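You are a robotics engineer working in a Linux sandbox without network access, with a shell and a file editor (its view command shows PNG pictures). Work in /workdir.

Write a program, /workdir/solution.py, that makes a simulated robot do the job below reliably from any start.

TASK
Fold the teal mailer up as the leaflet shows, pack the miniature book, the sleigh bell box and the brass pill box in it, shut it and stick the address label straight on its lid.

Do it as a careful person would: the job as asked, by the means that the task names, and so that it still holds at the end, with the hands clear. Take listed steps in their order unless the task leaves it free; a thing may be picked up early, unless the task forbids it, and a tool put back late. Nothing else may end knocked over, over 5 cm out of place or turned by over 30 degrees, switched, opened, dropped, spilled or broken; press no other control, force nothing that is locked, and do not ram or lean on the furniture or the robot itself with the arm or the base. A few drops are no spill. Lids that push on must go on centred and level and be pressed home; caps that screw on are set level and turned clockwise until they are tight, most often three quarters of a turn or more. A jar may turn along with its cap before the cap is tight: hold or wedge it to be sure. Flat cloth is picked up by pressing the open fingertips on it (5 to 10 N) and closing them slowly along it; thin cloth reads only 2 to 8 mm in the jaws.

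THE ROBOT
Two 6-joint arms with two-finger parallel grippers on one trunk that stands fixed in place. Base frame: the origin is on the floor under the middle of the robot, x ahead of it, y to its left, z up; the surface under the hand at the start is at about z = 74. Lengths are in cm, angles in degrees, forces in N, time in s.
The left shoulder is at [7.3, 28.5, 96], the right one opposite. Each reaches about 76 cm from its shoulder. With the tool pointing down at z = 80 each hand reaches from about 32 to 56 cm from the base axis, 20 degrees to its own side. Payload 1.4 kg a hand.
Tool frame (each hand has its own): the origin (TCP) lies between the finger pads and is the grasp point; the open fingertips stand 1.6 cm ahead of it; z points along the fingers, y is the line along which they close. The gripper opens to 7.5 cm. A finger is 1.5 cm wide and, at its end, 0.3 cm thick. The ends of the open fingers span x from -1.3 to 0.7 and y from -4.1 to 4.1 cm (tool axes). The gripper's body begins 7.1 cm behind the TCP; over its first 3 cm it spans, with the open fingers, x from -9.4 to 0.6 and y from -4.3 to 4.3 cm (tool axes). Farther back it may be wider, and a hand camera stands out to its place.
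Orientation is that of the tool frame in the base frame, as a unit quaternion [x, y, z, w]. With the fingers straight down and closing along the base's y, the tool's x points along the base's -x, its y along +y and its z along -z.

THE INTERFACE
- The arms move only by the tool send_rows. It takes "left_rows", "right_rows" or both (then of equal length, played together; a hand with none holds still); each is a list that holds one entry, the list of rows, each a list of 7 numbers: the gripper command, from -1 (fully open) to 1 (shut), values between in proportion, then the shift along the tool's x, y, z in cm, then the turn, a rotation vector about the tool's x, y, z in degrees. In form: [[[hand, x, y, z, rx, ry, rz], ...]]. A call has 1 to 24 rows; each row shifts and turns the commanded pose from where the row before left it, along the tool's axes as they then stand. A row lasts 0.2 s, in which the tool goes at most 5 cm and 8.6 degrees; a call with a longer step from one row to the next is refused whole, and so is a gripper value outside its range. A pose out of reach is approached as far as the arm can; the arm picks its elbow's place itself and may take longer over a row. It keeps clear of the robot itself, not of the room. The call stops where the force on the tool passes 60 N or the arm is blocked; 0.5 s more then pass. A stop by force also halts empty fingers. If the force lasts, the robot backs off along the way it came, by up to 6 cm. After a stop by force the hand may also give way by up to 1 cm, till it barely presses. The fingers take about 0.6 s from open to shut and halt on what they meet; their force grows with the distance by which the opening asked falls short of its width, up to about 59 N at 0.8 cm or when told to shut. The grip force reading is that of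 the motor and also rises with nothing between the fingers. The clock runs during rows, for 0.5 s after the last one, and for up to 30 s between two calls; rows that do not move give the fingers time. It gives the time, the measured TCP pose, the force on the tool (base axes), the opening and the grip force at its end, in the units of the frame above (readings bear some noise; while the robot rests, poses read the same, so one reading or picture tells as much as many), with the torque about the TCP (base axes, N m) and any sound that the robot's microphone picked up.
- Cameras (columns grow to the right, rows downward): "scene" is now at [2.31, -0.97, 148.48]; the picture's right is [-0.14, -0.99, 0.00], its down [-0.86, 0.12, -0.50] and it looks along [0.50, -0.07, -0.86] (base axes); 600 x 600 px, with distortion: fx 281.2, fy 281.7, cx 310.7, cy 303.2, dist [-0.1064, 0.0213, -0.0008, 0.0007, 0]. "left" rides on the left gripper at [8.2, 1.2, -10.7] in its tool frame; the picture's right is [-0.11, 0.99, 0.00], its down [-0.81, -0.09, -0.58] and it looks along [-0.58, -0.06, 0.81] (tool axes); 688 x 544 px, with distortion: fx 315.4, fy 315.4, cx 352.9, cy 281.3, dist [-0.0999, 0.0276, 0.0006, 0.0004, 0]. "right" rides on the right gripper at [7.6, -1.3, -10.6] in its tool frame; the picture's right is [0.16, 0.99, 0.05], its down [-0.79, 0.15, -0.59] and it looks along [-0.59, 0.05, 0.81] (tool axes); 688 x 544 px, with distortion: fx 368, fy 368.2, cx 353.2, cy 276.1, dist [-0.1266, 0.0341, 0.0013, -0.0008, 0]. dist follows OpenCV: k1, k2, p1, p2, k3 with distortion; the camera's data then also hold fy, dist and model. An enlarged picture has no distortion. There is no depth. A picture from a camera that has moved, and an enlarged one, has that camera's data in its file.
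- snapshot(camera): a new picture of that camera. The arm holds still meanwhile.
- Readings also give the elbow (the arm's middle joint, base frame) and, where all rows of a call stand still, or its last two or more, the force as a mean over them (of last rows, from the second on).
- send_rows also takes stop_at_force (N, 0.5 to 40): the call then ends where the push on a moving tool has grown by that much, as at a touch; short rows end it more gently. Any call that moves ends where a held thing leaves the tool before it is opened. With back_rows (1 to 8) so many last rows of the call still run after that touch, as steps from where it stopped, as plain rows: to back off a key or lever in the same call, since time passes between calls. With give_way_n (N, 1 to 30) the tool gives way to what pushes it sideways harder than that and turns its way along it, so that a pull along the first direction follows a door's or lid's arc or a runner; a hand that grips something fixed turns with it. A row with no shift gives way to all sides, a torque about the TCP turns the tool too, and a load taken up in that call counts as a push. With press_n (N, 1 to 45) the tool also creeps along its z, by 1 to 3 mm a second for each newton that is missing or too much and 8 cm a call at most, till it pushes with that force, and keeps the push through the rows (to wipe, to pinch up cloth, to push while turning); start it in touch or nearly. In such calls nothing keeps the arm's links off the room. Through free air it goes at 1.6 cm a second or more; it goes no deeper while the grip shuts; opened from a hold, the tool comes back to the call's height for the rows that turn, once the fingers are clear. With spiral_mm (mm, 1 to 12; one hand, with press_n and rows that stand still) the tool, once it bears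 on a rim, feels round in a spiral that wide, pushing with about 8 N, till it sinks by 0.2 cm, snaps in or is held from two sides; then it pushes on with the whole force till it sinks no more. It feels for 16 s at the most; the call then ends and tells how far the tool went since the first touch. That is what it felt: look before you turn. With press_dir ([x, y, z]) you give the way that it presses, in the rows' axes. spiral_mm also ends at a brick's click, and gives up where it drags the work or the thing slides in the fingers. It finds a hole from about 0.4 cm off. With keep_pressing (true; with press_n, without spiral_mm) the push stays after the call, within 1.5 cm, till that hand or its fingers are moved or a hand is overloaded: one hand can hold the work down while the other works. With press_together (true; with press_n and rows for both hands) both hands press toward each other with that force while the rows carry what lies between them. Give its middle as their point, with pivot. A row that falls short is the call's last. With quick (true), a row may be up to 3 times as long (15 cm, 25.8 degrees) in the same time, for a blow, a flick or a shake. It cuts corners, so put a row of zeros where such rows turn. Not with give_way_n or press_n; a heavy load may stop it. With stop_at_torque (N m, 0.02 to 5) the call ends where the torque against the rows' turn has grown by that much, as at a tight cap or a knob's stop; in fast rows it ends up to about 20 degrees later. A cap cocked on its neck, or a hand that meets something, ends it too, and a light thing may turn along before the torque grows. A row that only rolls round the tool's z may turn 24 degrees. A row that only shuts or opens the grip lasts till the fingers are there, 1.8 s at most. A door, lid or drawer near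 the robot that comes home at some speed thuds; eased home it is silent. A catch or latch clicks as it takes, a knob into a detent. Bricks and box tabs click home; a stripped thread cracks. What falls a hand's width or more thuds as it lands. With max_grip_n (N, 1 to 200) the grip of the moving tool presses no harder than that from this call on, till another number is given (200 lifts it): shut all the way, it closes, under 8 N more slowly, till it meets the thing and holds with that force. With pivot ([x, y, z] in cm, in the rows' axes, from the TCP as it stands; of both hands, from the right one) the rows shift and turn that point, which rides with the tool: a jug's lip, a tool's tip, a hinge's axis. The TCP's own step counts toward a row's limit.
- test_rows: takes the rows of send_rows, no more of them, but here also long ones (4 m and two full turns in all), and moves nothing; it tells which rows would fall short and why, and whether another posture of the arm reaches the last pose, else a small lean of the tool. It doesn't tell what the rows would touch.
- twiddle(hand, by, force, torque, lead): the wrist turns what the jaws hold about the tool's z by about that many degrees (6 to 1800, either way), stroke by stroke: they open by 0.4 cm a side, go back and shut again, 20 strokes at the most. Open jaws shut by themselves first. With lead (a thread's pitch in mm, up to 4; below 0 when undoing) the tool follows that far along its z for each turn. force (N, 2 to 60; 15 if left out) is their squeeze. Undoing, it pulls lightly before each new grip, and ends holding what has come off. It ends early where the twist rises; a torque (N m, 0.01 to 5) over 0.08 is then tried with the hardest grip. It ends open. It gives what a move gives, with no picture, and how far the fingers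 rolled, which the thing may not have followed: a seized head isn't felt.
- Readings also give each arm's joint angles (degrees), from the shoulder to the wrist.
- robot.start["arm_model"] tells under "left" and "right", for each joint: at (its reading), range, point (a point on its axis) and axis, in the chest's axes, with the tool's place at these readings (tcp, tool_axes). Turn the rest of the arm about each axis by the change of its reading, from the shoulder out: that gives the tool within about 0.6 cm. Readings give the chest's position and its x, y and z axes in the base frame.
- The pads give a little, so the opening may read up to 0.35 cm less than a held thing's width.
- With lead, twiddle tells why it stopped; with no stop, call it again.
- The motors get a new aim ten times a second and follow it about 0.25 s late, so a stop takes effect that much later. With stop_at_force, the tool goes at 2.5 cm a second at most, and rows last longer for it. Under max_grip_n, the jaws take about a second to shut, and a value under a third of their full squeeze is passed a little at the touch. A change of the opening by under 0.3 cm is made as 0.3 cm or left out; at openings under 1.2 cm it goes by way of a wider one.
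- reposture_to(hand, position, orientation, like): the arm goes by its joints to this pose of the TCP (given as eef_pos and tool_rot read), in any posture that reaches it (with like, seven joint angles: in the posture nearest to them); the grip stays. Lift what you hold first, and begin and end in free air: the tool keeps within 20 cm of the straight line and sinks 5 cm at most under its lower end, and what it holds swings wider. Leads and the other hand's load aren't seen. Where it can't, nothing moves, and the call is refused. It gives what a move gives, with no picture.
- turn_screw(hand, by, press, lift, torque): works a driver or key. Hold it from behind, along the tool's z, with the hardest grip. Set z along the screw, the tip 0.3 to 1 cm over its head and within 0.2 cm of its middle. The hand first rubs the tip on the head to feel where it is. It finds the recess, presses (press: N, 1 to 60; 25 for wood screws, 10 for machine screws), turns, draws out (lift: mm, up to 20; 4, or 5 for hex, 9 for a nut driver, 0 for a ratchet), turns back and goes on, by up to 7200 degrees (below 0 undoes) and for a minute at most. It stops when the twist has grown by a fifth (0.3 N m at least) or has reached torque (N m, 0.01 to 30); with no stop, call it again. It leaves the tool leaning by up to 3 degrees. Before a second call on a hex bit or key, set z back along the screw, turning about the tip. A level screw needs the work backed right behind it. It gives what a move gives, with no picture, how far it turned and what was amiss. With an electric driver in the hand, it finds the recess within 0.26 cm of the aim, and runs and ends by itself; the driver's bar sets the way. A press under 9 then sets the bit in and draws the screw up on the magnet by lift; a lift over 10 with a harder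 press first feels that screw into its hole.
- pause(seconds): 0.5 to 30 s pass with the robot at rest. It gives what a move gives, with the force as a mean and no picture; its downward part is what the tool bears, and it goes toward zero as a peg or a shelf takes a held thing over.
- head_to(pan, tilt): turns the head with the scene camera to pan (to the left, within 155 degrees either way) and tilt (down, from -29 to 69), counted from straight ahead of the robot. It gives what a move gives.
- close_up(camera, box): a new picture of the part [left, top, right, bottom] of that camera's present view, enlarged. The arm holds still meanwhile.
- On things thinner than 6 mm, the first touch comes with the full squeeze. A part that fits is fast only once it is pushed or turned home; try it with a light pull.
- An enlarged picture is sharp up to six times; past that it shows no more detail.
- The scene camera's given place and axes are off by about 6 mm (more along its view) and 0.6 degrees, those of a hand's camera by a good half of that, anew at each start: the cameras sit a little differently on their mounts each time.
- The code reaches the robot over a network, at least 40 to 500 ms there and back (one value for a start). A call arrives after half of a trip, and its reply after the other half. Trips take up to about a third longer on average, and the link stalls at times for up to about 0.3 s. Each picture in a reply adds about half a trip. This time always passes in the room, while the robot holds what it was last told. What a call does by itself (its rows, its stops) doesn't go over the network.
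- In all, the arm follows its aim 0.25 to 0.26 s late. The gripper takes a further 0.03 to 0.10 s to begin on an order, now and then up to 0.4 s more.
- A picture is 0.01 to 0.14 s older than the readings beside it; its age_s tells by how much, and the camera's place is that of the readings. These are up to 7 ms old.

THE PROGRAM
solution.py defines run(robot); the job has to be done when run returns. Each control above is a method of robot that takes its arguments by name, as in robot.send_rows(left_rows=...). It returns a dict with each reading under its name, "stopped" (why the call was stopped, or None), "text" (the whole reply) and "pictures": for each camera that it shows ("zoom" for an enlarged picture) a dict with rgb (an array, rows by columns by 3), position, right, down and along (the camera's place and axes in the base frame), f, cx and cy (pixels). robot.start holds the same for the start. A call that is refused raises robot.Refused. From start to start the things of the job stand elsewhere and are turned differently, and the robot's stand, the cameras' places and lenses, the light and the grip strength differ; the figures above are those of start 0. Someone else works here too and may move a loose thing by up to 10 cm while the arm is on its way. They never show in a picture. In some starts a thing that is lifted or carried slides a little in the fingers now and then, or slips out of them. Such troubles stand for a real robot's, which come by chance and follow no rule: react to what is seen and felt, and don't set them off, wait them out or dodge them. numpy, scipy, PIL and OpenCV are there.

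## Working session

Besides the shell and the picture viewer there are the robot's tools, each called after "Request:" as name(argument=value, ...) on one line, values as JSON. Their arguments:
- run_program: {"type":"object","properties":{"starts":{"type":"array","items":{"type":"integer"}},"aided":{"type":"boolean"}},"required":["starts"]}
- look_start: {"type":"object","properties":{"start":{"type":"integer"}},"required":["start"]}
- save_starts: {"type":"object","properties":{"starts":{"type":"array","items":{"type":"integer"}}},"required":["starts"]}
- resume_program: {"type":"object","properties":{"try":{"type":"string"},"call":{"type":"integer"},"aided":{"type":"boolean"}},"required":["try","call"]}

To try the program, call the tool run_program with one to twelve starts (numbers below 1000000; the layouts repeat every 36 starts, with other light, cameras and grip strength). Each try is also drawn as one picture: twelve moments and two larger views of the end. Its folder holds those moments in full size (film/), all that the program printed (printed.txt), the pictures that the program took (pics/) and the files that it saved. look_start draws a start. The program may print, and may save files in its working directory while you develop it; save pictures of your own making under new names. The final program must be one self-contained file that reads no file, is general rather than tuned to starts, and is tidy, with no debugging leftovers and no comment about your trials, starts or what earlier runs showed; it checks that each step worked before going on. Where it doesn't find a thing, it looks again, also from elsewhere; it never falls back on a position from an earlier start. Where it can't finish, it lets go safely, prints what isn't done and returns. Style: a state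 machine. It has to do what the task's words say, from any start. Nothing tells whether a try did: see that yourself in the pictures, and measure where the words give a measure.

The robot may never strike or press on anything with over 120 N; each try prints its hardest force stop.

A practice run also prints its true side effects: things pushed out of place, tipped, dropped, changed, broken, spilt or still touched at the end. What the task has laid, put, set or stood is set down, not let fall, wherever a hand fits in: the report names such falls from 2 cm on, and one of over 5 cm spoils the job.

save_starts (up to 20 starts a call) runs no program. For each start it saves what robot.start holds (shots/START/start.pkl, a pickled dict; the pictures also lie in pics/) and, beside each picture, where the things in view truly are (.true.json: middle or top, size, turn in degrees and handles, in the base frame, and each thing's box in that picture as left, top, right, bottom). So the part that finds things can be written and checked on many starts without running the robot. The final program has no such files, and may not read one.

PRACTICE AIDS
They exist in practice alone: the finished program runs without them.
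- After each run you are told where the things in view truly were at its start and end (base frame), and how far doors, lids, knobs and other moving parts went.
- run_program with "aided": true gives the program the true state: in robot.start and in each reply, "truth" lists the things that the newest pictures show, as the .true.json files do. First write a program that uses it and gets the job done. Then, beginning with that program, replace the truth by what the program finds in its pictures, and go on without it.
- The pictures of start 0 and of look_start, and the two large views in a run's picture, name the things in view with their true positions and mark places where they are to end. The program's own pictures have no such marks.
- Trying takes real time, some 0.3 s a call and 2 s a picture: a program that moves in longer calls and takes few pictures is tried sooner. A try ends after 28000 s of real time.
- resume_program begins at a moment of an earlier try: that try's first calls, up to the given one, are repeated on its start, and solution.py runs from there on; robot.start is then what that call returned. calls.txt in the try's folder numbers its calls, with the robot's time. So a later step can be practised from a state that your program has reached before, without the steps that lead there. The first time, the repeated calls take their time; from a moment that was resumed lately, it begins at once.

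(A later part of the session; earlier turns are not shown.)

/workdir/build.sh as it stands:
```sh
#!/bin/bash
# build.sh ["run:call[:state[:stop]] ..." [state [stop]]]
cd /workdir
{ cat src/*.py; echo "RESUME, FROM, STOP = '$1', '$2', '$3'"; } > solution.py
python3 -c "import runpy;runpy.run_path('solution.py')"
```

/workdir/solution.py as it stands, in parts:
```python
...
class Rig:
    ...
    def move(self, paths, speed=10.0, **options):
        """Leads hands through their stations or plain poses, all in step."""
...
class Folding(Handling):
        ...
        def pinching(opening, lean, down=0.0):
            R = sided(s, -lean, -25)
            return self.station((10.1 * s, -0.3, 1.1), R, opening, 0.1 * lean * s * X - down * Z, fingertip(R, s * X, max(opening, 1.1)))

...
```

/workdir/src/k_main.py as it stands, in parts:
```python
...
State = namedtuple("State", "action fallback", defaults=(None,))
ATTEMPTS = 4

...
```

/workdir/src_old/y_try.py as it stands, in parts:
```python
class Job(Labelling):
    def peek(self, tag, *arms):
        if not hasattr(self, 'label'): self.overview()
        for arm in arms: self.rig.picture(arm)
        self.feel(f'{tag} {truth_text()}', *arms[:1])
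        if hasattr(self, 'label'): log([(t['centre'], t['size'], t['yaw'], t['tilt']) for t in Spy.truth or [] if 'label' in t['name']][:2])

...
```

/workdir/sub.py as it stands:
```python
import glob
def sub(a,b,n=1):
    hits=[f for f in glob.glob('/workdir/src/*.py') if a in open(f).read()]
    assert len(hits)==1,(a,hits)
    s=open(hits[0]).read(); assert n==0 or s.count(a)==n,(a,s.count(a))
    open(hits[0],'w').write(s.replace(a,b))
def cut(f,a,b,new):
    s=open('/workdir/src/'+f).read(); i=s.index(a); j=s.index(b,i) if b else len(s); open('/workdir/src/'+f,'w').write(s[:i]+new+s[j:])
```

```bash
cd /workdir && cat > e.py <<'EOF'
from sub import sub,cut
sub('''*[pinching(3.6, 0, 2.5)] * 3], 2)''','''*[pinching(3.6, 2, 2.5)] * 3], 2)''')
sub('''        for force in (16, 24, 36, 60):
            self.rig.move({arm: [pinching(0.0, 2, 1)] * 8}, 1, max_grip_n=force)
''','''        for force in (22, 36, 60):
            self.rig.move({arm: [pinching(0.0, lean, 1) for lean in np.repeat([2, -5, 2], [6, 2, 4])]}, 1, max_grip_n=force)
''')
sub("for force in (12, 7, 4, 2, 1):","for force in (10, 4, 1):")
sub("            self.peek(f'eased {force}', arm)\n","")
sub("(62, 85, 102, 135, 150), (3.6, 2.2, 1.6, 2.5, 4.2))","(62, 85, 102, 135, 150), (3.6, 2.4, 2.0, 3.0, 4.2))")
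EOF
python3 e.py; ./build.sh "097_start6:460 086_start34:75 086_start30:76 086_start20:75"; sed -i 's/^ATTEMPTS = 4/ATTEMPTS = 2/' solution.py; cat src/h_pack.py
```

```text
IN_VIEW = np.array([2.0, 0.0, 8.0])
PADS = TIP - 0.8 * Z


class Packing(Folding):
    """Packs the things in a row: the pill box in the middle, the others on either side of it."""

    pill_radius = 2.3

    def spot(self, thing):
        """Where the head sees a thing's top, in the box or on the table."""
        top = pose(p=(0, 0, thing.high + 0.5))
        for pan, tilt, middle in ((0, 62, -30), (-15, 55, -35), (0, 62, 10)):
            found = (find_thing(self.overview(), thing, self.mailer.T @ top, 10, 0.15)
                     or find_thing(self.rig.picture(), thing, pose(p=(44, middle, self.table)) @ top, 34, 0.25))
            if found:
                log('at', thing.name, apply(inv(self.mailer.T), found[0][:3, 3])[:2])
                return found[0]
            self.turn_head(pan, tilt)
        raise Trouble(f"the {thing.name} is not to be seen")

    def inspect(self, thing, top):
        """A thing's pose and width as the right hand's camera sees it from above."""
        arm = self.rig.right
        obstacles, sight = self.obstacles(arm), unit(IN_VIEW - arm.camera_at)
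        for _ in range(3):
            views = [arm.within_reach(top @ tip_at(0, turn(Z, heading) @ hand((20, 0)), IN_VIEW), IN_VIEW, 10, 60)
                     for heading in (0, 180, 30, 210, -30, 150, 60, 240, -60, 120, 90, -90)]
            view = max(views, key=lambda T: min(arm.room(T, obstacles), 3) - round(10 * T[2, :3] @ sight, 1))
            self.swing({arm: Station(view, OPEN)})
            self.rig.wait()
            found = find_thing(self.rig.picture(arm), thing, top, 15, 0.08)
            if not found:
                break
            log(thing.name, found[0][:2, 3], rotvec(found[0])[2], found[1], true_of(thing.name))
            if apart(top, found[0])[0] < 3:
                return found
            top = found[0]
        raise Trouble(f"the {thing.name} does not show in the hand's camera")

    def pick(self, thing, top):
        """Grips a thing across its width and lifts it; gives the lean of the hand that holds it."""
        arm, row = self.rig.right, None
        if thing is PILL_BOX:
            row = self.mailer.T[:3, 1] if self.boxed(top) else (self.spot(BOOK) - self.spot(BELL_BOX))[:3, 3]
        top, width = self.inspect(thing, top)
        if thing is PILL_BOX:
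            top, width = pose(pointing(Z, row) @ DOWN, top[:3, 3]), 5.0
        obstacles = self.obstacles(arm)

        def grasp(heading, lean, tilt, lift=0.0):
            R = top[:3, :3] @ turn(Z, heading) @ turn(X, tilt) @ hand((-lean, 0))
            return tip_at((*top[:2, 3], self.table + 1.4 + lift), R, PADS)

        def merit(option):
            room = min(2.5, *(arm.room(grasp(*option, lift), obstacles) for lift in (0, 4)))
            return room + 0.01 * option[1] - 0.08 * abs(option[2]) - 0.001 * apart(arm.aim, grasp(*option))[1]

        option = max(product((0, 180), (28, 20, 10, 0, -10), (0, -5, 5, -10, 10)), key=merit)
        at = partial(grasp, *option)
        self.swing({arm: Station(at(4), min(width + 1.6, OPEN))})
        self.rig.move({arm: [at(1), Station(at(-0.2), None, -1.5 * Z)]}, 3)
        lift = (arm.pose() - at(0))[2, 3]
        self.peek(f'down {option} {merit(option):.1f} {lift:.2f}', arm)
        if lift < 1.2:
            self.rig.move({arm: [at(lift), *[Station(at(lift + 0.1), 0.0)] * 7]}, max_grip_n=10)
        self.rig.move({arm: [at(4)]}, 4)
        if not 3.3 < arm.opening < width + 1:
            raise Trouble(f"the {thing.name} is not in the fingers")
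        return option[1]

    def stow(self, thing, side, lean):
        """Carries the held thing into the box and sets it on the floor, in the middle or to one side."""
        arm, width = self.rig.right, self.rig.right.opening + 0.1
        depth, back = (0.9, 35) if side else (-1.6, 26)
        droop = 0.55 * thing.long * abs(math.sin(math.radians(back - lean)))
        if not side:
            self.pill_radius = width / 2

        def at(out, lift, tilt=14, opening=None, force=0.0, nearer=0.0):
            point = (side * (self.pill_radius + width / 2 + out), depth - nearer, CARD + 0.9 + 0.04 * tilt * abs(side) + lift)
            return self.station(point, turn(Y, -side * tilt) @ sided(1, 0, -back), opening, -force * Z, PADS)

        if not self.boxed(arm.aim):
            beside = self.station((17, -1, 5.5 + droop), sided(1, 0, -back), spot=PADS)
            self.swing({arm: beside}, 10)
            self.rig.move({arm: [raised(beside, 4)]})
        self.rig.move({arm: [at(0.6, HIGH + 1.5 + droop, nearer=1.0)]})
        self.peek('over', arm)
        if arm.opening < 3:
            raise Trouble(f"the {thing.name} slipped from the fingers")
        self.rig.move({arm: [at(0.6, 4 + droop), at(0.6, 1 + droop), at(0.6, 0, force=2), at(0, 0, 8, force=1.5)]}, 3)
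        self.peek('set', arm)
        self.rig.move({arm: [at(0, 0, 8, width + 0.6)] * 4 + [at(0, 2.5, 8), at(-0.5, HIGH + 1.5, 8, nearer=0.5),
                             at(-0.5, HIGH + 4, 8, nearer=depth + 3)]}, 4, max_grip_n=200)

    def boxed(self, T, across=9.0, depth=6.0):
        return (np.abs(apply(inv(self.mailer.T), T[:3, 3])[:2]) < (across, depth)).all()

    def pack(self, thing, side):
        limits = (7, 4.5) if self.attempt > 2 else (5.9, 2) if side else (1.2, 3.4)
        self.look()
        top = self.spot(thing)
        if not self.boxed(top, *limits):
            self.stow(thing, side, self.pick(thing, top))
            self.withdraw(1)
            self.look()
            top = self.spot(thing)
        return self.boxed(top, *limits)
```

Request:
resume_program(try="097_start6", call=460, aided=true)

```text
start 6: the program ran to its end; ended at 1181 s after 139 calls; force stops 0; side effects: none; picture: runs/098_start6/film.png
truly, at the start (base frame, cm): teal mailer middle [43.9, 19.7, 73.3], turned 171.0 degrees; miniature book middle [31.1, -23.9, 74.6], turned 177.0 degrees; teal mailer inside top [43.8, 19.3, 73.4], turned 171.0 degrees; sleigh bell box middle [46.6, -26.5, 74.8], turned 81.0 degrees; brass pill box middle [38.7, -23.4, 74.7], turned -108.0 degrees; address label middle [37.2, 44.4, 80.6], turned -67.0 degrees; teal mailer right back ear middle [30.5, 12.8, 73.3], turned to 0.0 degrees (shut 90.0, open 0.0); teal mailer right outer wall middle [31.1, 21.8, 73.3], turned to -0.0 degrees (shut 90.0, open 0.0); teal mailer right wall top middle [27.6, 22.4, 73.3], turned to -0.0 degrees (shut 90.0, open 0.0); teal mailer right inner wall middle [24.3, 22.9, 73.3], turned to 0.0 degrees (shut 90.0, open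 0.0); teal mailer right lid wing middle [30.1, 3.7, 73.3], turned to 0.0 degrees (shut 90.0, open 0.0); teal mailer back wall middle [42.4, 10.7, 73.3], turned to -0.0 degrees (shut 90.0, open 0.0); teal mailer right front ear middle [33.4, 30.4, 73.3], turned to -0.0 degrees (shut 90.0, open 0.0); order tray middle [38.2, -26.2, 73.8], turned -101.0 degrees; teal mailer lid middle [41.0, 2.0, 73.3], turned to -0.0 degrees (shut 90.0, open 0.0); teal mailer front wall middle [45.4, 28.6, 73.3], turned to 0.0 degrees (shut 90.0, open 0.0)
truly, at the end (base frame, cm): teal mailer middle [42.7, 2.9, 73.3], turned -104.0 degrees; miniature book middle [42.7, -2.4, 74.3], turned 77.0 degrees; teal mailer inside top [43.1, 2.8, 73.4], turned -104.0 degrees; sleigh bell box middle [45.1, 7.6, 74.5], turned 167.0 degrees; brass pill box middle [41.0, 3.3, 74.3], turned -115.0 degrees; address label middle [37.2, 44.4, 80.6], turned -67.0 degrees; label feeder middle [40.6, 45.9, 76.9], turned -67.0 degrees; order tray middle [38.2, -26.2, 73.8], turned -101.0 degrees; mailing carton right flap middle [61.1, 49.6, 82.5], turned to 5.0 degrees (shut -90.0, open 60.0); mailing carton back flap middle [62.7, 39.1, 82.9], turned to 4.0 degrees (shut -90.0, open 60.0)
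truly, parts that move: teal mailer right back ear turns from 90 (shut) to 0 (open) degrees: 0 at the start, 0 to 112.4 on the way, 89.5 at the end; teal mailer right outer wall turns from 90 (shut) to 0 (open) degrees: -0 at the start, -0 to 90.4 on the way, 89.6 at the end; teal mailer right wall top turns from 90 (shut) to 0 (open) degrees: -0 at the start, -0 to 97.8 on the way, 92.3 at the end; teal mailer right inner wall turns from 90 (shut) to 0 (open) degrees: 0 at the start, 0 to 110 on the way, 87.1 at the end; teal mailer right lid wing turns from 90 (shut) to 0 (open) degrees: 0 at the start, 0 to 161.3 on the way, 92.1 at the end; teal mailer back wall turns from 90 (shut) to 0 (open) degrees: -0 at the start, -0 to 89.4 on the way, 89.4 at the end; teal mailer right front ear turns from 90 (shut) to 0 (open) degrees: -0 at the start, -0 to 90.1 on the way, 89.5 at the end; teal mailer lid turns from 90 (shut) to 0 (open) degrees: -0 at the start, -5.1 to 0.2 on the way, -0.9 at the end
Not done: fold the left wing
```

```bash
cd /workdir && ./ly 098_start6 | head -90
```

```text
[460] STATE make room for packing 
[469] STATE pack the pill box 
[472] at pill box [26.42 -0.98]
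[474] at book [27.09 -8.72]
[476] at sleigh bell box [29.2 6.1]
[479] pill box [38.61 -23.66] -0.0 2.8 [(38.7, -23.4, 74.7, -108.0, 0)]
[482] down (180, 28, 0) 2.8 -0.02 Wr=6 @40.0,3.1,-90 | [26.9 -1.6 0.7] [-0.1 3.1 -7.2] 6.54
[488] over @40.0,3.1,-90 | [0.4 -2.5 8.5] [-0.5 0.5 -1. ] 4.59
[490] set @40.0,3.1,-90 | [0.7 -1.9 0.7] [-0.8 1.6 -4.1] 4.59
[494] at pill box [0.67 -1.95]
[495] STATE pack the sleigh bell box 
[498] at sleigh bell box [29.2 6.09]
[501] sleigh bell box [46.74 -26.32] 81.25 4.56 [(46.6, -26.5, 74.8, 81.0, 0)]
[504] down (180, 20, 0) 2.7 0.59 Wr=6 @40.0,3.1,-90 | [29.7 6.5 1.2] [0. 0.9 -5.4] 6.18
[510] over @40.0,3.1,-90 | [-4.9 0.2 9.9] [-0.5 0.5 -0.6] 4.38
[512] set @40.0,3.1,-90 | [-5.4 1.4 1.7] [0.1 1. -3.8] 4.38
[517] at sleigh bell box [-4.95 0.45]
[518] STATE pack the book 
[521] at book [27.09 -8.6 ]
[524] book [31.19 -24.3 ] -92.86 5.29 [(31.1, -23.9, 74.6, 177.0, 0)]
[527] down (180, 28, 0) 2.8 0.55 Wr=6 @40.0,3.1,-90 | [27. -9.3 1.2] [-3.4 2.9 -14.4] 6.87
[533] over Wr=6 @40.0,3.1,-90 | [6. -0.1 9.6] [0.3 1. -1. ] 5.13
[535] set Wr=6 @40.0,3.1,-90 | [5.2 1.2 1.4] [-0.5 1.7 -4.5] 5.13
[539] at book [5.1 1.05]
[540] STATE make room for the lid 
[542] STATE fold the right wing 
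[543] LOOK [40.1 2.8] -89.5 lid=-1 Wr=6 349/427 @39.9,3.0,-90
[555] over lid=-5 Wr=161 @39.9,3.0,-90 | [4.5 4.7 12.9] [-1.9 4.3 -2.2] 0.0
[561] LOOK [40.1 2.7] -89.5 lid=-2 Wr=93 353/450 lid:2/12 @39.9,2.9,-90
[562] STATE fold the left wing 
[563] LOOK [40.2 2.7] -89.5 lid=-2 Wl=1 361/456 lid:3/12 @39.9,2.9,-90
[575] over lid=-3 Wl=126 @42.2,2.7,-101 | [-5.2 5.4 13. ] [1.8 1.8 -1.4] 0.0
[581] LOOK [42.4 2.6] -101.3 lid=-2 Wl=73 385/483 lid:13/28 @42.2,2.7,-101
[582] STATE fold the left wing 1
[583] LOOK [42.4 2.6] -101.4 lid=-2 Wl=73 377/468 @42.2,2.7,-101
[591] over Wl=76 @42.7,2.9,-104 | [-5. 5.3 13.2] [0.9 2.2 -1.5] 0.0
[597] LOOK [42.9 2.7] -104.1 lid=-3 Wl=74 365/460 @42.7,2.9,-104
[599] END cpu 7.82
```

```bash
cd /workdir && wc -l src/*.py && cat src/i_lid.py && cat build.sh
```

```text
    46 src/a_base.py
    50 src/b_arm.py
   113 src/c_model.py
   293 src/d_rig.py
   382 src/e_vision.py
   174 src/f_job.py
   203 src/g_0hand.py
   343 src/g_fold.py
   111 src/h_pack.py
   140 src/i_lid.py
   140 src/j_label.py
    83 src/k_main.py
    12 src/y_try.py
    71 src/z_dev.py
  2161 total


class Closing(Packing):
    """Folds the lid's wings and tuck flap and shuts the lid with all three inside."""

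    def pin_wall(self, s):
        """Holds the box down by the top of a side wall, clear of the lid's wing."""
        if self.arms[s].push[2] >= 0:
            self.pin(self.arms[s], (9.5 * s, -2, HIGH + CARD), sided(s, 30, -16))

    def fold_wing(self, s):
        arm, wing = self.arms[s], ("wing", s)

        def facing(azimuth):
            return turn(Z, -s * azimuth) @ sided(s, 55, 0, 180)

        def gripping(angle, opening=0.0):
            return self.station(crease.at(angle, 2.6), facing(angle), opening)

        def on(angle, gap=0.0, force=0.0):
            return self.station(crease.at(angle, 4.4, -0.5 - gap), facing(np.interp(angle, (50, 160), (20, 70))), 0.0,
                                force * crease.out(angle + 90))

        self.look({"lid": (-20, 50), wing: (-20, 130)})
        if self.mailer.angles[wing] > 90:
            return True
        crease = Crease(wing, self.mailer.angles, 17.9)
        self.pin_wall(-s)
        if self.mailer.angles[wing] < 40:
            self.swing({arm: backed(gripping(5, 3.0), 7)})
            self.work(arm, [gripping(5, 3.0)], 6)
            self.rig.move({arm: [gripping(5)] * 6}, max_grip_n=30)
            self.work(arm, [gripping(angle) for angle in range(15, 96, 10)], 5)
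            self.work(arm, [gripping(70), gripping(60, 2.5), gripping(60, 2.5), backed(gripping(60, 2.5), 6)], 6)
        else:
            self.swing({arm: backed(on(35, 1), 4)})
        self.work(arm, [backed(on(35, 1), 4), on(35, 1), on(50)], 8)
        self.work(arm, [on(angle, force=np.interp(angle, (60, 160), (0.5, 2.5))) for angle in np.linspace(65, 165, 7)], 4)
        self.peek('over', arm)
        self.rig.wait(3)
        self.work(arm, [on(angle) for angle in (140, 110, 80)] + [backed(on(70), 6)], 7)
        self.mailer.angles[wing] = 95
        self.withdraw(s, -s)
        self.look({"lid": (-20, 50), wing: (0, 130)})
        return self.mailer.angles[wing] > 86

    def fold_tuck(self):
        arm = self.rig.right

        def gripping(lid, tuck, opening=0.0):
            place = folded({**self.mailer.angles, "lid": lid, "tuck": tuck})["tuck"]
            return self.station(apply(place, (3.0, TUCK_Y + 2.8, CARD / 2)),
                                place[:3, :3] @ pointing(turn(Z, -15) @ Y, -X), opening)

        self.look({"lid": (-20, 50), "tuck": (-10, 110)})
        lid, tuck = self.mailer.angles["lid"], self.mailer.angles["tuck"] + 10
        if tuck > 50:
            return True
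        self.pin_wall(-1)
        self.swing({arm: backed(gripping(lid, tuck, 4.0), 6)})
        self.work(arm, [gripping(lid, tuck, 4.0)], 6)
        self.rig.move({arm: [gripping(lid, tuck)] * 7}, max_grip_n=35)
        self.work(arm, [gripping(lid - 0.13 * angle, angle) for angle in np.linspace(tuck + 10, 95, 9)], 5)
        self.peek('bent', arm)
        self.rig.wait(2)
        self.work(arm, [gripping(lid - 7, 75), gripping(lid, 55), *[gripping(lid, 55, 3.0)] * 2, backed(gripping(lid, 55, 3.0), 7)], 6)
        self.mailer.angles["tuck"] = 52
        self.withdraw(1)
        self.look({"lid": (-20, 40), "tuck": (0, 110)})
        return self.mailer.angles["tuck"] > 35

    def lower_lid(self):
        arm, crease = self.rig.right, Crease("lid", self.mailer.angles, -6.0)

        def on(angle, force=0.0):
            return self.station(crease.at(angle, 9.6, -0.15), sided(1, 28, -8), 0.0, force * crease.out(angle + 90), TIP_CORNER * [1, 0, 1])

        start = self.mailer.angles["lid"] - 8
        self.pin_wall(-1)
        self.swing({arm: raised(on(start), 9)})
        self.work(arm, [on(start)], 6)
        self.work(arm, [on(angle, 2.5) for angle in np.linspace(start + 12, 68, 6)], 3)
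        self.peek('lowered', arm)
        self.work(arm, [on(50), on(35), raised(on(30), 6)], 6)
        self.mailer.angles["lid"] = 35
        self.withdraw(1)
        self.look({"lid": (0, 70), "tuck": (20, 100)})
        return self.mailer.angles["lid"] > 22

    def close_lid(self):
        arm = self.rig.right

        def astride(lid, tuck, force=0.0):
            """One fingertip on the tuck flap, the other just over the lid."""
            places = folded({**self.mailer.angles, "lid": lid, "tuck": tuck})
            rear, front = apply(places["lid"], (-4.5, TUCK_Y - 2.2, -0.3)), apply(places["tuck"], (-4.5, TUCK_Y + 3.6, 0))
            slope = math.degrees(math.atan2(rear[2] - front[2], rear[1] - front[1]))
            R, opening = turn(X, max(slope, 0)) @ sided(1, 28, 0, 180), np.linalg.norm(rear - front)
            return self.station(front, R, opening, force * places["tuck"][:3, :3] @ (0, 0.15, 1), fingertip(R, -Y, opening))

        def pressing(lid, lean, opening, force):
            R = turn(X, lean) @ sided(1, 28, 0, 180)
            point = apply(folded({**self.mailer.angles, "lid": lid})["lid"], (-4.5, TUCK_Y - 2.2, 0))
            return self.station(point, R, opening, -force * Z, fingertip(R, Y, opening))

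        lid, tuck = self.mailer.angles["lid"], self.mailer.angles["tuck"]
        self.pin_wall(-1)
        self.swing({arm: raised(astride(lid, tuck), 5)})
        self.work(arm, [raised(astride(lid, tuck), 1)], 5)
        self.work(arm, [astride(lid, tuck), astride(52, tuck + 5, 1.3)], 3)
        self.work(arm, [astride(53, angle, np.interp(angle - tuck, (0, 45), (1.3, 4))) for angle in np.linspace(tuck + 12, 112, 6)], 2)
        self.peek('tucked', arm)
        self.work(arm, [astride(61, 112, 4), astride(71, 108, 3.5)], 2)
        self.peek('entered', arm)
        if (arm.pose() - arm.aim)[2, 3] > 0.9:
            self.work(arm, [astride(53, 108, 2), astride(48, 65), raised(astride(48, 60), 5)], 3)
            self.withdraw(1)
            self.look({"lid": (0, 70), "tuck": (20, 100)})
            return False
        self.work(arm, [pressing(73, 42, 4.0, 2), pressing(76, 30, 4.5, 2.5)], 1.5)
        self.work(arm, [pressing(82, 15, 5, 3), pressing(90, 8, 5, 4), pressing(93, 8, 5, 8)], 2)
        self.peek('shut', arm)
        self.rig.wait(3)
        self.work(arm, [raised(pressing(90, 8, 5, 0), 6)], 5)
        self.mailer.angles.update({"lid": 90, "tuck": 90, ("wing", 1): 92, ("wing", -1): 92})
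        self.withdraw(-1)
        return self.is_shut()

    def is_shut(self):
        """Sights along the top of the box from its side: no teal may show above the walls."""
        arm = self.rig.right
        self.swing({arm: self.station((13.5, -2, 5), sided(1, 45, 0, 180), OPEN)})
        self.rig.wait()
        picture = self.rig.picture(arm)
        spots = apply(self.mailer.T, block((WING_X,), np.linspace(-4, 0, 9), (HIGH + CARD + 0.9,)))
        teal = sample(teal_of(picture), picture.project(spots)[None])[..., 1] > 0.22
        log('teal above', teal.mean(), truth_text())
        self.withdraw(1)
        self.look({} if teal.mean() < 0.3 else {"lid": (20, 84), "tuck": (20, 110)})
        return teal.mean() < 0.3
#!/bin/bash
# build.sh ["run:call[:state[:stop]] ..." [state [stop]]]
cd /workdir
{ cat src/*.py; echo "RESUME, FROM, STOP = '$1', '$2', '$3'"; } > solution.py
python3 -c "import runpy;runpy.run_path('solution.py')"
```

```bash
cd /workdir && cat src/g_0hand.py && cat src/k_main.py
```

```text
def sided(side, outward, back, heading=90.0):
    """A hand's orientation in the mailer's frame, given for the right hand and mirrored for the left."""
    return hand((side * outward, back), 90 + side * (heading - 90))


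def pointing(wrist, bulge):
    """The orientation with the wrist in one direction from the fingertips and the bulge toward another."""
    z = -unit(wrist)
    x = -unit(bulge - z * (z @ bulge))
    return np.c_[x, np.cross(z, x), z]


def fingertip(R, toward, opening):
    """The inner corner of the finger that lies farther along a direction."""
    return TIP + np.sign(R[:, 1] @ toward) * opening / 2 * Y


class Crease:
    """Places and directions about one panel's crease, in the mailer's frame."""

    def __init__(self, name, angles, along):
        parent, point, outward, _ = PANELS[name]
        place = folded(angles)[parent]
        self.centre = apply(place, np.array([*point, CARD / 2]) + along * np.abs(np.cross(outward, Z)))
        self.flat, self.up = place[:3, :3] @ outward, place[:3, 2]

    def out(self, angle):
        return polar(1, angle) @ [self.flat, self.up]

    def at(self, angle, radius, lift=0.0):
        return self.centre + radius * self.out(angle) + lift * self.out(angle + 90)


def flipped(room):
    return [(-x, *rest) for x, *rest in room]


# Free space that the hands need beside the mailer, as balls (x, y, z, radius) in its frame.
ROOM_FOR_BACK = [(-25, y, 4, 1.5) for y in (-5, 4)] + [(-34, 0, 10.4, 2.8), (-32, -3, 18, 5), (23, 7, 4.5, 2.6)]
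ROOM_FOR_EARS = [(-24, y, 7, 4) for y in (-14, -6, 6)] + [(-25, 15, 9, 4), (-29, 12, 14, 3)]
ROOM_FOR_FLAP = [(26, y, 1, 1.2) for y in (-2, 2)] + [(32, y, 7, 3.7) for y in (-12, -6, 0, 8)]
ROOM_FOR_PACKING = [(19, y, 1, 3) for y in (-6, 0, 6, 12)]
ROOM_FOR_LID = [(-27, y, 12.5, 3) for y in (2, 8, 14)] + [(-16, y, 3, 3) for y in (-6, 0, 6)]
# Nooks in the blank's edge that take a fingertip: x, y, z and the direction in which each opens.
NOOKS = {s: [(s * x, y, 0, 90 + s * (way - 90)) for x, y, way in
             ((15.7, -6.85, -45), (11.2, 12.65, 22), (15.7, 6.85, 45), (9.5, 23.5, 37))] for s in (-1, 1)}
NOOK_PAIRS = [(NOOKS[-1][1], NOOKS[1][1])] + [(NOOKS[s][0], other) for s in (-1, 1) for other in NOOKS[-s][1:]]


class Handling(Bench):
    """Ways to hold the mailer and to move it about."""

    def station(self, point, R, opening=None, push=(0, 0, 0), spot=TIP):
        """A station that is given in the mailer's frame."""
        return Station(self.mailer.T @ tip_at(point, R, spot), opening, self.mailer.T[:3, :3] @ push)

    def pin(self, arm, point, R, opening=0.0, force=26.0):
        """Presses the mailer onto the table with a hand's fingertips."""
        point = np.array([*point, CARD][:3])
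        for _ in range(3):
            place = self.mailer.T
            self.swing({arm: self.station(point + 6 * Z - 4 * R[:, 2], R, opening)})
            self.look(slide=1.0)
            if apart(place, self.mailer.T)[0] < 1.5:
                break
        self.rig.move({arm: [self.station(point + 1.5 * Z, R)]})
        self.rig.move({arm: [self.station(point, R), self.station(point - 0.025 * force * Z, R, push=-force * Z)]}, 4)

    def withdraw(self, *sides):
        """Takes hands to rest one after the other, first lifting one that pins the mailer."""
        for arm in map(self.arms.get, sides):
            if arm.push[2] < 0:
                self.rig.move({arm: [pose(p=shift) @ arm.aim for shift in (0.6 * Z, 2 * Z, 7 * Z - 4 * arm.aim[:3, 2])]})
            self.rest(arm)

    def work(self, arm, stations, speed):
        """Moves one hand while the other, which pins the mailer, leans against half of its push."""
        other = self.arms[-arm.side]
        braces = [Station(other.aim, None, np.r_[-0.5 * np.asarray(push)[:2], other.push[2]]) for _, _, push in stations]
        self.rig.move({arm: stations, other: braces}, speed)

    def clearance(self, room):
        """A function that tells for a place by how much the mailer and the room beside it run into things."""
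        places = np.array([*folded(self.mailer.angles).values()])
        rim = [(*apply(places[k], point), 1.8) for point, k in zip(RIM[::5], RIM_PANEL[::5]) if math.hypot(*point[:2]) > 10]
        balls = np.array(rim + list(room))
        weights = np.repeat([2.0, 1.0], [len(rim), len(room)])
        pillars = [(Boxes([(frame, np.vstack([corners + 99 * Z, corners - 99 * Z]))]),
                    apply(frame, corners)[:, 2].max() - self.table) for frame, corners in self.fixtures.values()]

        def crowding(T):
            overlap = weights * np.max([np.minimum(balls[:, 3] - pillar.gaps(apply(T, balls[:, :3])), 4 * (top + balls[:, 3] - balls[:, 2]))
                              for pillar, top in pillars], axis=0)
            return sum(part.max(initial=0) ** 2 for part in (overlap[balls[:, 0] > 0], overlap[balls[:, 0] <= 0]))

        return crowding

    def best_place(self, ideal, room, yaws=(0,)):
        """The place near an ideal one that leaves the most room."""
        crowding = self.clearance(room)

        def shifted(x, y, yaw):
            return twist([x, y, 0, 0, 0, yaw], ideal[:3, 3]) @ ideal

        return shifted(*min(product(range(0, 4), range(-20, 23), yaws),
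                            key=lambda move: crowding(shifted(*move)) + np.square(np.divide(move, (3, 18, 6))).sum()))

    def plan_drag(self, goal, pairs):
        """Chooses a pair of holds, and for each hand the most upright orientation that has room."""
        places = [self.mailer.T, goal]
        obstacles, halfway = [self.obstacles(place=place) for place in places], between(*places, 0.5)

        def hooks(arm, hold, line):
            swivel = math.degrees(math.atan2(*(apply(halfway, hold[:3]) - arm.kinematics.base)[1::-1]))
            for heading, lean in product(range(-90, 91, 30), (-12, 0, 8, 16, 24, 32)):
                R = turn(Z, swivel) @ hand((-lean, 0), heading)
                merit = min(1.5, np.linalg.norm(line) / 2 - np.abs(unit(line) @ R) @ (10.7, 4, 0))
                if merit > 0:
                    merit = min(merit, *(arm.room(tip_at(apply(place, hold[:3] + lift * Z), R), around)
                                         for place, around in zip(places, obstacles) for lift in (0, 5)))
                    yield merit - 0.03 * abs(lean) - 0.2 * abs(unit(line) @ R[:, 0]), (hold, R)

        plans = []
        for rank, pair in enumerate(pairs):
            holds = sorted(np.array(pair), key=lambda hold: -apply(halfway, hold[:3])[1])
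            line = halfway[:3, :3] @ (holds[0] - holds[1])[:3]
            if unit(line)[1] > 0.55:
                merits, chosen = zip(*(max(hooks(arm, hold, line), key=lambda found: found[0])
                                       for arm, hold in zip(self.arms.values(), holds)))
                plans.append((min(merits) + unit(line)[1] - 0.3 * (rank > 0), dict(zip(self.arms.values(), chosen))))
        if not plans:
            raise Trouble("the mailer offers no hold for both hands")
        log('plan', *[(round(float(m), 1), *[(*h[:2].tolist(), round(math.degrees(math.acos(-R[2, 2] * .999999)))) for h, R in p.values()]) for m, p in sorted(plans, key=lambda p: -p[0])[:1]])
        return max(plans, key=lambda plan: plan[0])[1]

    def drag(self, goal, pairs, squeeze=0.0):
        """Slides the mailer to a place between both hands' fingertips, which skim the table without rubbing on it."""
        start, hooks = self.mailer.T, self.plan_drag(goal, pairs)
        lifts = dict.fromkeys(hooks, 0.0)

        def on(arm, share, out=0.0, lift=0.0, down=0.0):
            (hold, R), T = hooks[arm], between(start, goal, share)
            outward, lowest = T[:3, :3] @ turn(Z, hold[3]) @ X, TIP - np.clip(3 * R[2], -1, 1) * (0.4, 0.2, 0)
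            return Station(tip_at(apply(T, hold[:3]) + out * outward + (lift + lifts[arm]) * Z, R, lowest),
                           0.0, -down * Z - squeeze * (out == 0) * outward)

        def both(steps, speed):
            self.rig.move({arm: [on(arm, *step) for step in steps] for arm in hooks}, speed)

        self.swing({arm: on(arm, 0, 1.5, 6) for arm in hooks})
        both([(0, 1.5, 1.2)], 10)
        both([(0, 1.5, 0), (0, 1.5, -0.4, 1.0)], 2)
        levels = {arm: arm.pose()[2, 3] + 0.05 for arm in hooks}
        lifts.update({arm: levels[arm] - on(arm, 0).pose[2, 3] for arm in hooks})
        log('touch', np.array([*lifts.values()]))
        travel = 0.1 + max(apart(on(arm, 0).pose, on(arm, 1).pose)[0] for arm in hooks)
        shares = np.linspace(0, 1 + 0.3 / travel, math.ceil(travel / 1.5) + 1)
        for step in [(0, 1.5), *zip(shares), (shares[-1],)]:
            both([step], 3)
            log('skim', *[np.r_[(arm.pose() - arm.aim)[:2, 3], arm.pose()[2, 3] - levels[arm], lifts[arm]] for arm in hooks])
            for arm in hooks:
                height = arm.pose()[2, 3] - levels[arm]
                if np.linalg.norm((arm.aim - arm.pose())[:2, 3]) > 0.7:
                    lifts[arm] += 0.1
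                    levels[arm] += max(height, 0)
                elif height > 0.13:
                    lifts[arm] -= height - 0.07
        both([(1, 0.6), (1, 1.0, 1.0)], 3)
        both([(1, 1.5, 7)], 12)
        self.mailer.T = goal
        self.rest(*hooks)
        self.look(slide=3)
        log('dragged', goal[:2, 3], rotvec(goal)[2], truth_text())

    def work_place(self, nearest, span, room):
        """A place nearby, within a span from right to left if it can be, where the mailer faces the robot."""
        self.look()
        x, y = np.clip(apply(self.mailer.T, 5 * Y)[:2] - (5, 0), (nearest, span[0]), (43, span[1]))
        goal = self.best_place(pose(turn(Z, -90), (x, y, self.table)), room, range(-9, 10, 3))
        log('goal', goal[:2, 3], rotvec(goal)[2])
        return goal

    def lies_at(self, goal, slack=1.0):
        return np.divide(apart(self.mailer.T, goal), (1.3, 3.5)).max() < slack

    def place_blank(self):
        """Turns the blank to face the robot, stroke by stroke, and slides it to where it has room."""
        if self.mailer.angles["front"] > 60:
            return self.slide_box((-3, 5), ROOM_FOR_BACK)
        goal, slack = self.work_place(39.5, (-3, 5), ROOM_FOR_BACK), 1.0
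        for _ in range(8):
            if self.lies_at(goal, slack):
                return True
            step, askew = goal, apart(self.mailer.T, goal)[1]
            if askew > 40:
                middle = pose(p=5 * Y)
                step = self.best_place(between(self.mailer.T @ middle, goal @ middle, 1 / math.ceil(askew / 40)) @ inv(middle), [])
            elif self.lies_at(goal, 4):
                slack += 0.5
            self.drag(step, NOOK_PAIRS)
        return False


# A state's action, which tells whether its check passed, and the state to go back to if not (None: itself).
State = namedtuple("State", "action fallback", defaults=(None,))
ATTEMPTS = 4


class Job(Labelling):
    """The state machine: each state that passes its check leads to the next one."""

    def states(self):
        return {
            "find the blank": State(self.find_blank),
            "survey the table": State(self.survey),
            "calibrate the left arm": State(partial(self.calibrate, -1)),
            "calibrate the right arm": State(partial(self.calibrate, 1)),
            "lay the blank ready": State(self.place_blank),
            "lift the lid's wing": State(self.lift_wing, "lay the blank ready"),
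            "crease the front wall": State(self.crease_front, "lay the blank ready"),
            "raise the front wall": State(self.raise_front, "lay the blank ready"),
            "raise the back wall": State(self.raise_back, "lay the blank ready"),
            "make room for the right ears": State(partial(self.slide_box, (-7, 7), flipped(ROOM_FOR_EARS))),
            "fold the right ears in": State(partial(self.fold_ears, 1), "make room for the right ears"),
            "make room for the left ears": State(partial(self.slide_box, (-7, 7), ROOM_FOR_EARS)),
            "fold the left ears in": State(partial(self.fold_ears, -1), "make room for the left ears"),
            "make room for the right side": State(partial(self.slide_box, (-3, 10), ROOM_FOR_FLAP)),
            "bend the right side up": State(partial(self.raise_flap, 1), "make room for the right side"),
            "roll the right side over": State(self.first_side, "make room for the right side"),
            "make room for the left side": State(partial(self.slide_box, (-10, 3), flipped(ROOM_FOR_FLAP))),
            "bend the left side up": State(partial(self.raise_flap, -1), "make room for the left side"),
            "roll the left side over": State(self.second_side, "make room for the left side"),
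            "make room for packing": State(partial(self.slide_box, (-7, 4), ROOM_FOR_PACKING + ROOM_FOR_LID)),
            "pack the pill box": State(partial(self.pack, PILL_BOX, 0)),
            "pack the sleigh bell box": State(partial(self.pack, BELL_BOX, -1)),
            "pack the book": State(partial(self.pack, BOOK, 1)),
            "make room for the lid": State(partial(self.slide_box, (-8, 5), ROOM_FOR_LID)),
            "fold the right wing": State(partial(self.fold_wing, 1)),
            "fold the left wing": State(partial(self.fold_wing, -1)),
            "fold the tuck flap": State(self.fold_tuck),
            "lower the lid": State(self.lower_lid),
            "shut the lid": State(self.close_lid),
            "turn the box to the label": State(self.face_label),
            "peel the label": State(self.peel_label),
            "lay the label on the lid": State(self.lay_label, "peel the label"),
            "press the label down straight": State(self.press_label),
        }

    def let_go(self):
        """Sets down what a hand carries, frees both hands and takes them to rest."""
        for arm in sorted(self.arms.values(), key=lambda arm: -arm.push[2]):
            T, opening = arm.pose(), min(arm.opening + 1.5, OPEN) if 0.02 < arm.opening - arm.grip else None
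            if arm.grip == 0 and arm.opening > 3:
                T = pose(p=(self.table + 0.8 - apply(T, TIP)[2]) * Z) @ T
                with suppress(Trouble):
                    self.rig.move({arm: [T]}, 3, stop_at_force=12)
                T = arm.pose()
            with suppress(Trouble):
                if T[2, 3] < self.table + 24:
                    self.rig.move({arm: [T, *[Station(T, opening)] * 3, pose(p=2 * Z - 6 * T[:3, 2]) @ T]}, 4, max_grip_n=200)
            with suppress(Trouble, self.rig.robot.Refused):
                self.rest(arm)

    def run(self, name=None, stop=None):
        states = self.states()
        names, failures = list(states), dict.fromkeys(states, 0)
        name = name or names[0]
        while name and name != stop:
            self.attempt = failures[name]
            log('STATE', name, self.attempt or '')
            try:
                passed = states[name].action()
            except (Trouble, self.rig.robot.Refused) as trouble:
                log('TROUBLE', [f'{f.name}:{f.lineno}' for f in traceback.extract_tb(trouble.__traceback__)][1:], trouble)
                print(f"Trouble trying to {name}: {trouble}")
                self.let_go()
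                passed = False
            failures[name] += not passed
            if failures[name] >= ATTEMPTS:
                self.let_go()
                print("Not done: " + ", ".join(names[names.index(name):][:1]))
                return
            name = [*names, None][names.index(name) + 1] if passed else states[name].fallback or name
            self.checkpoint(name)
```

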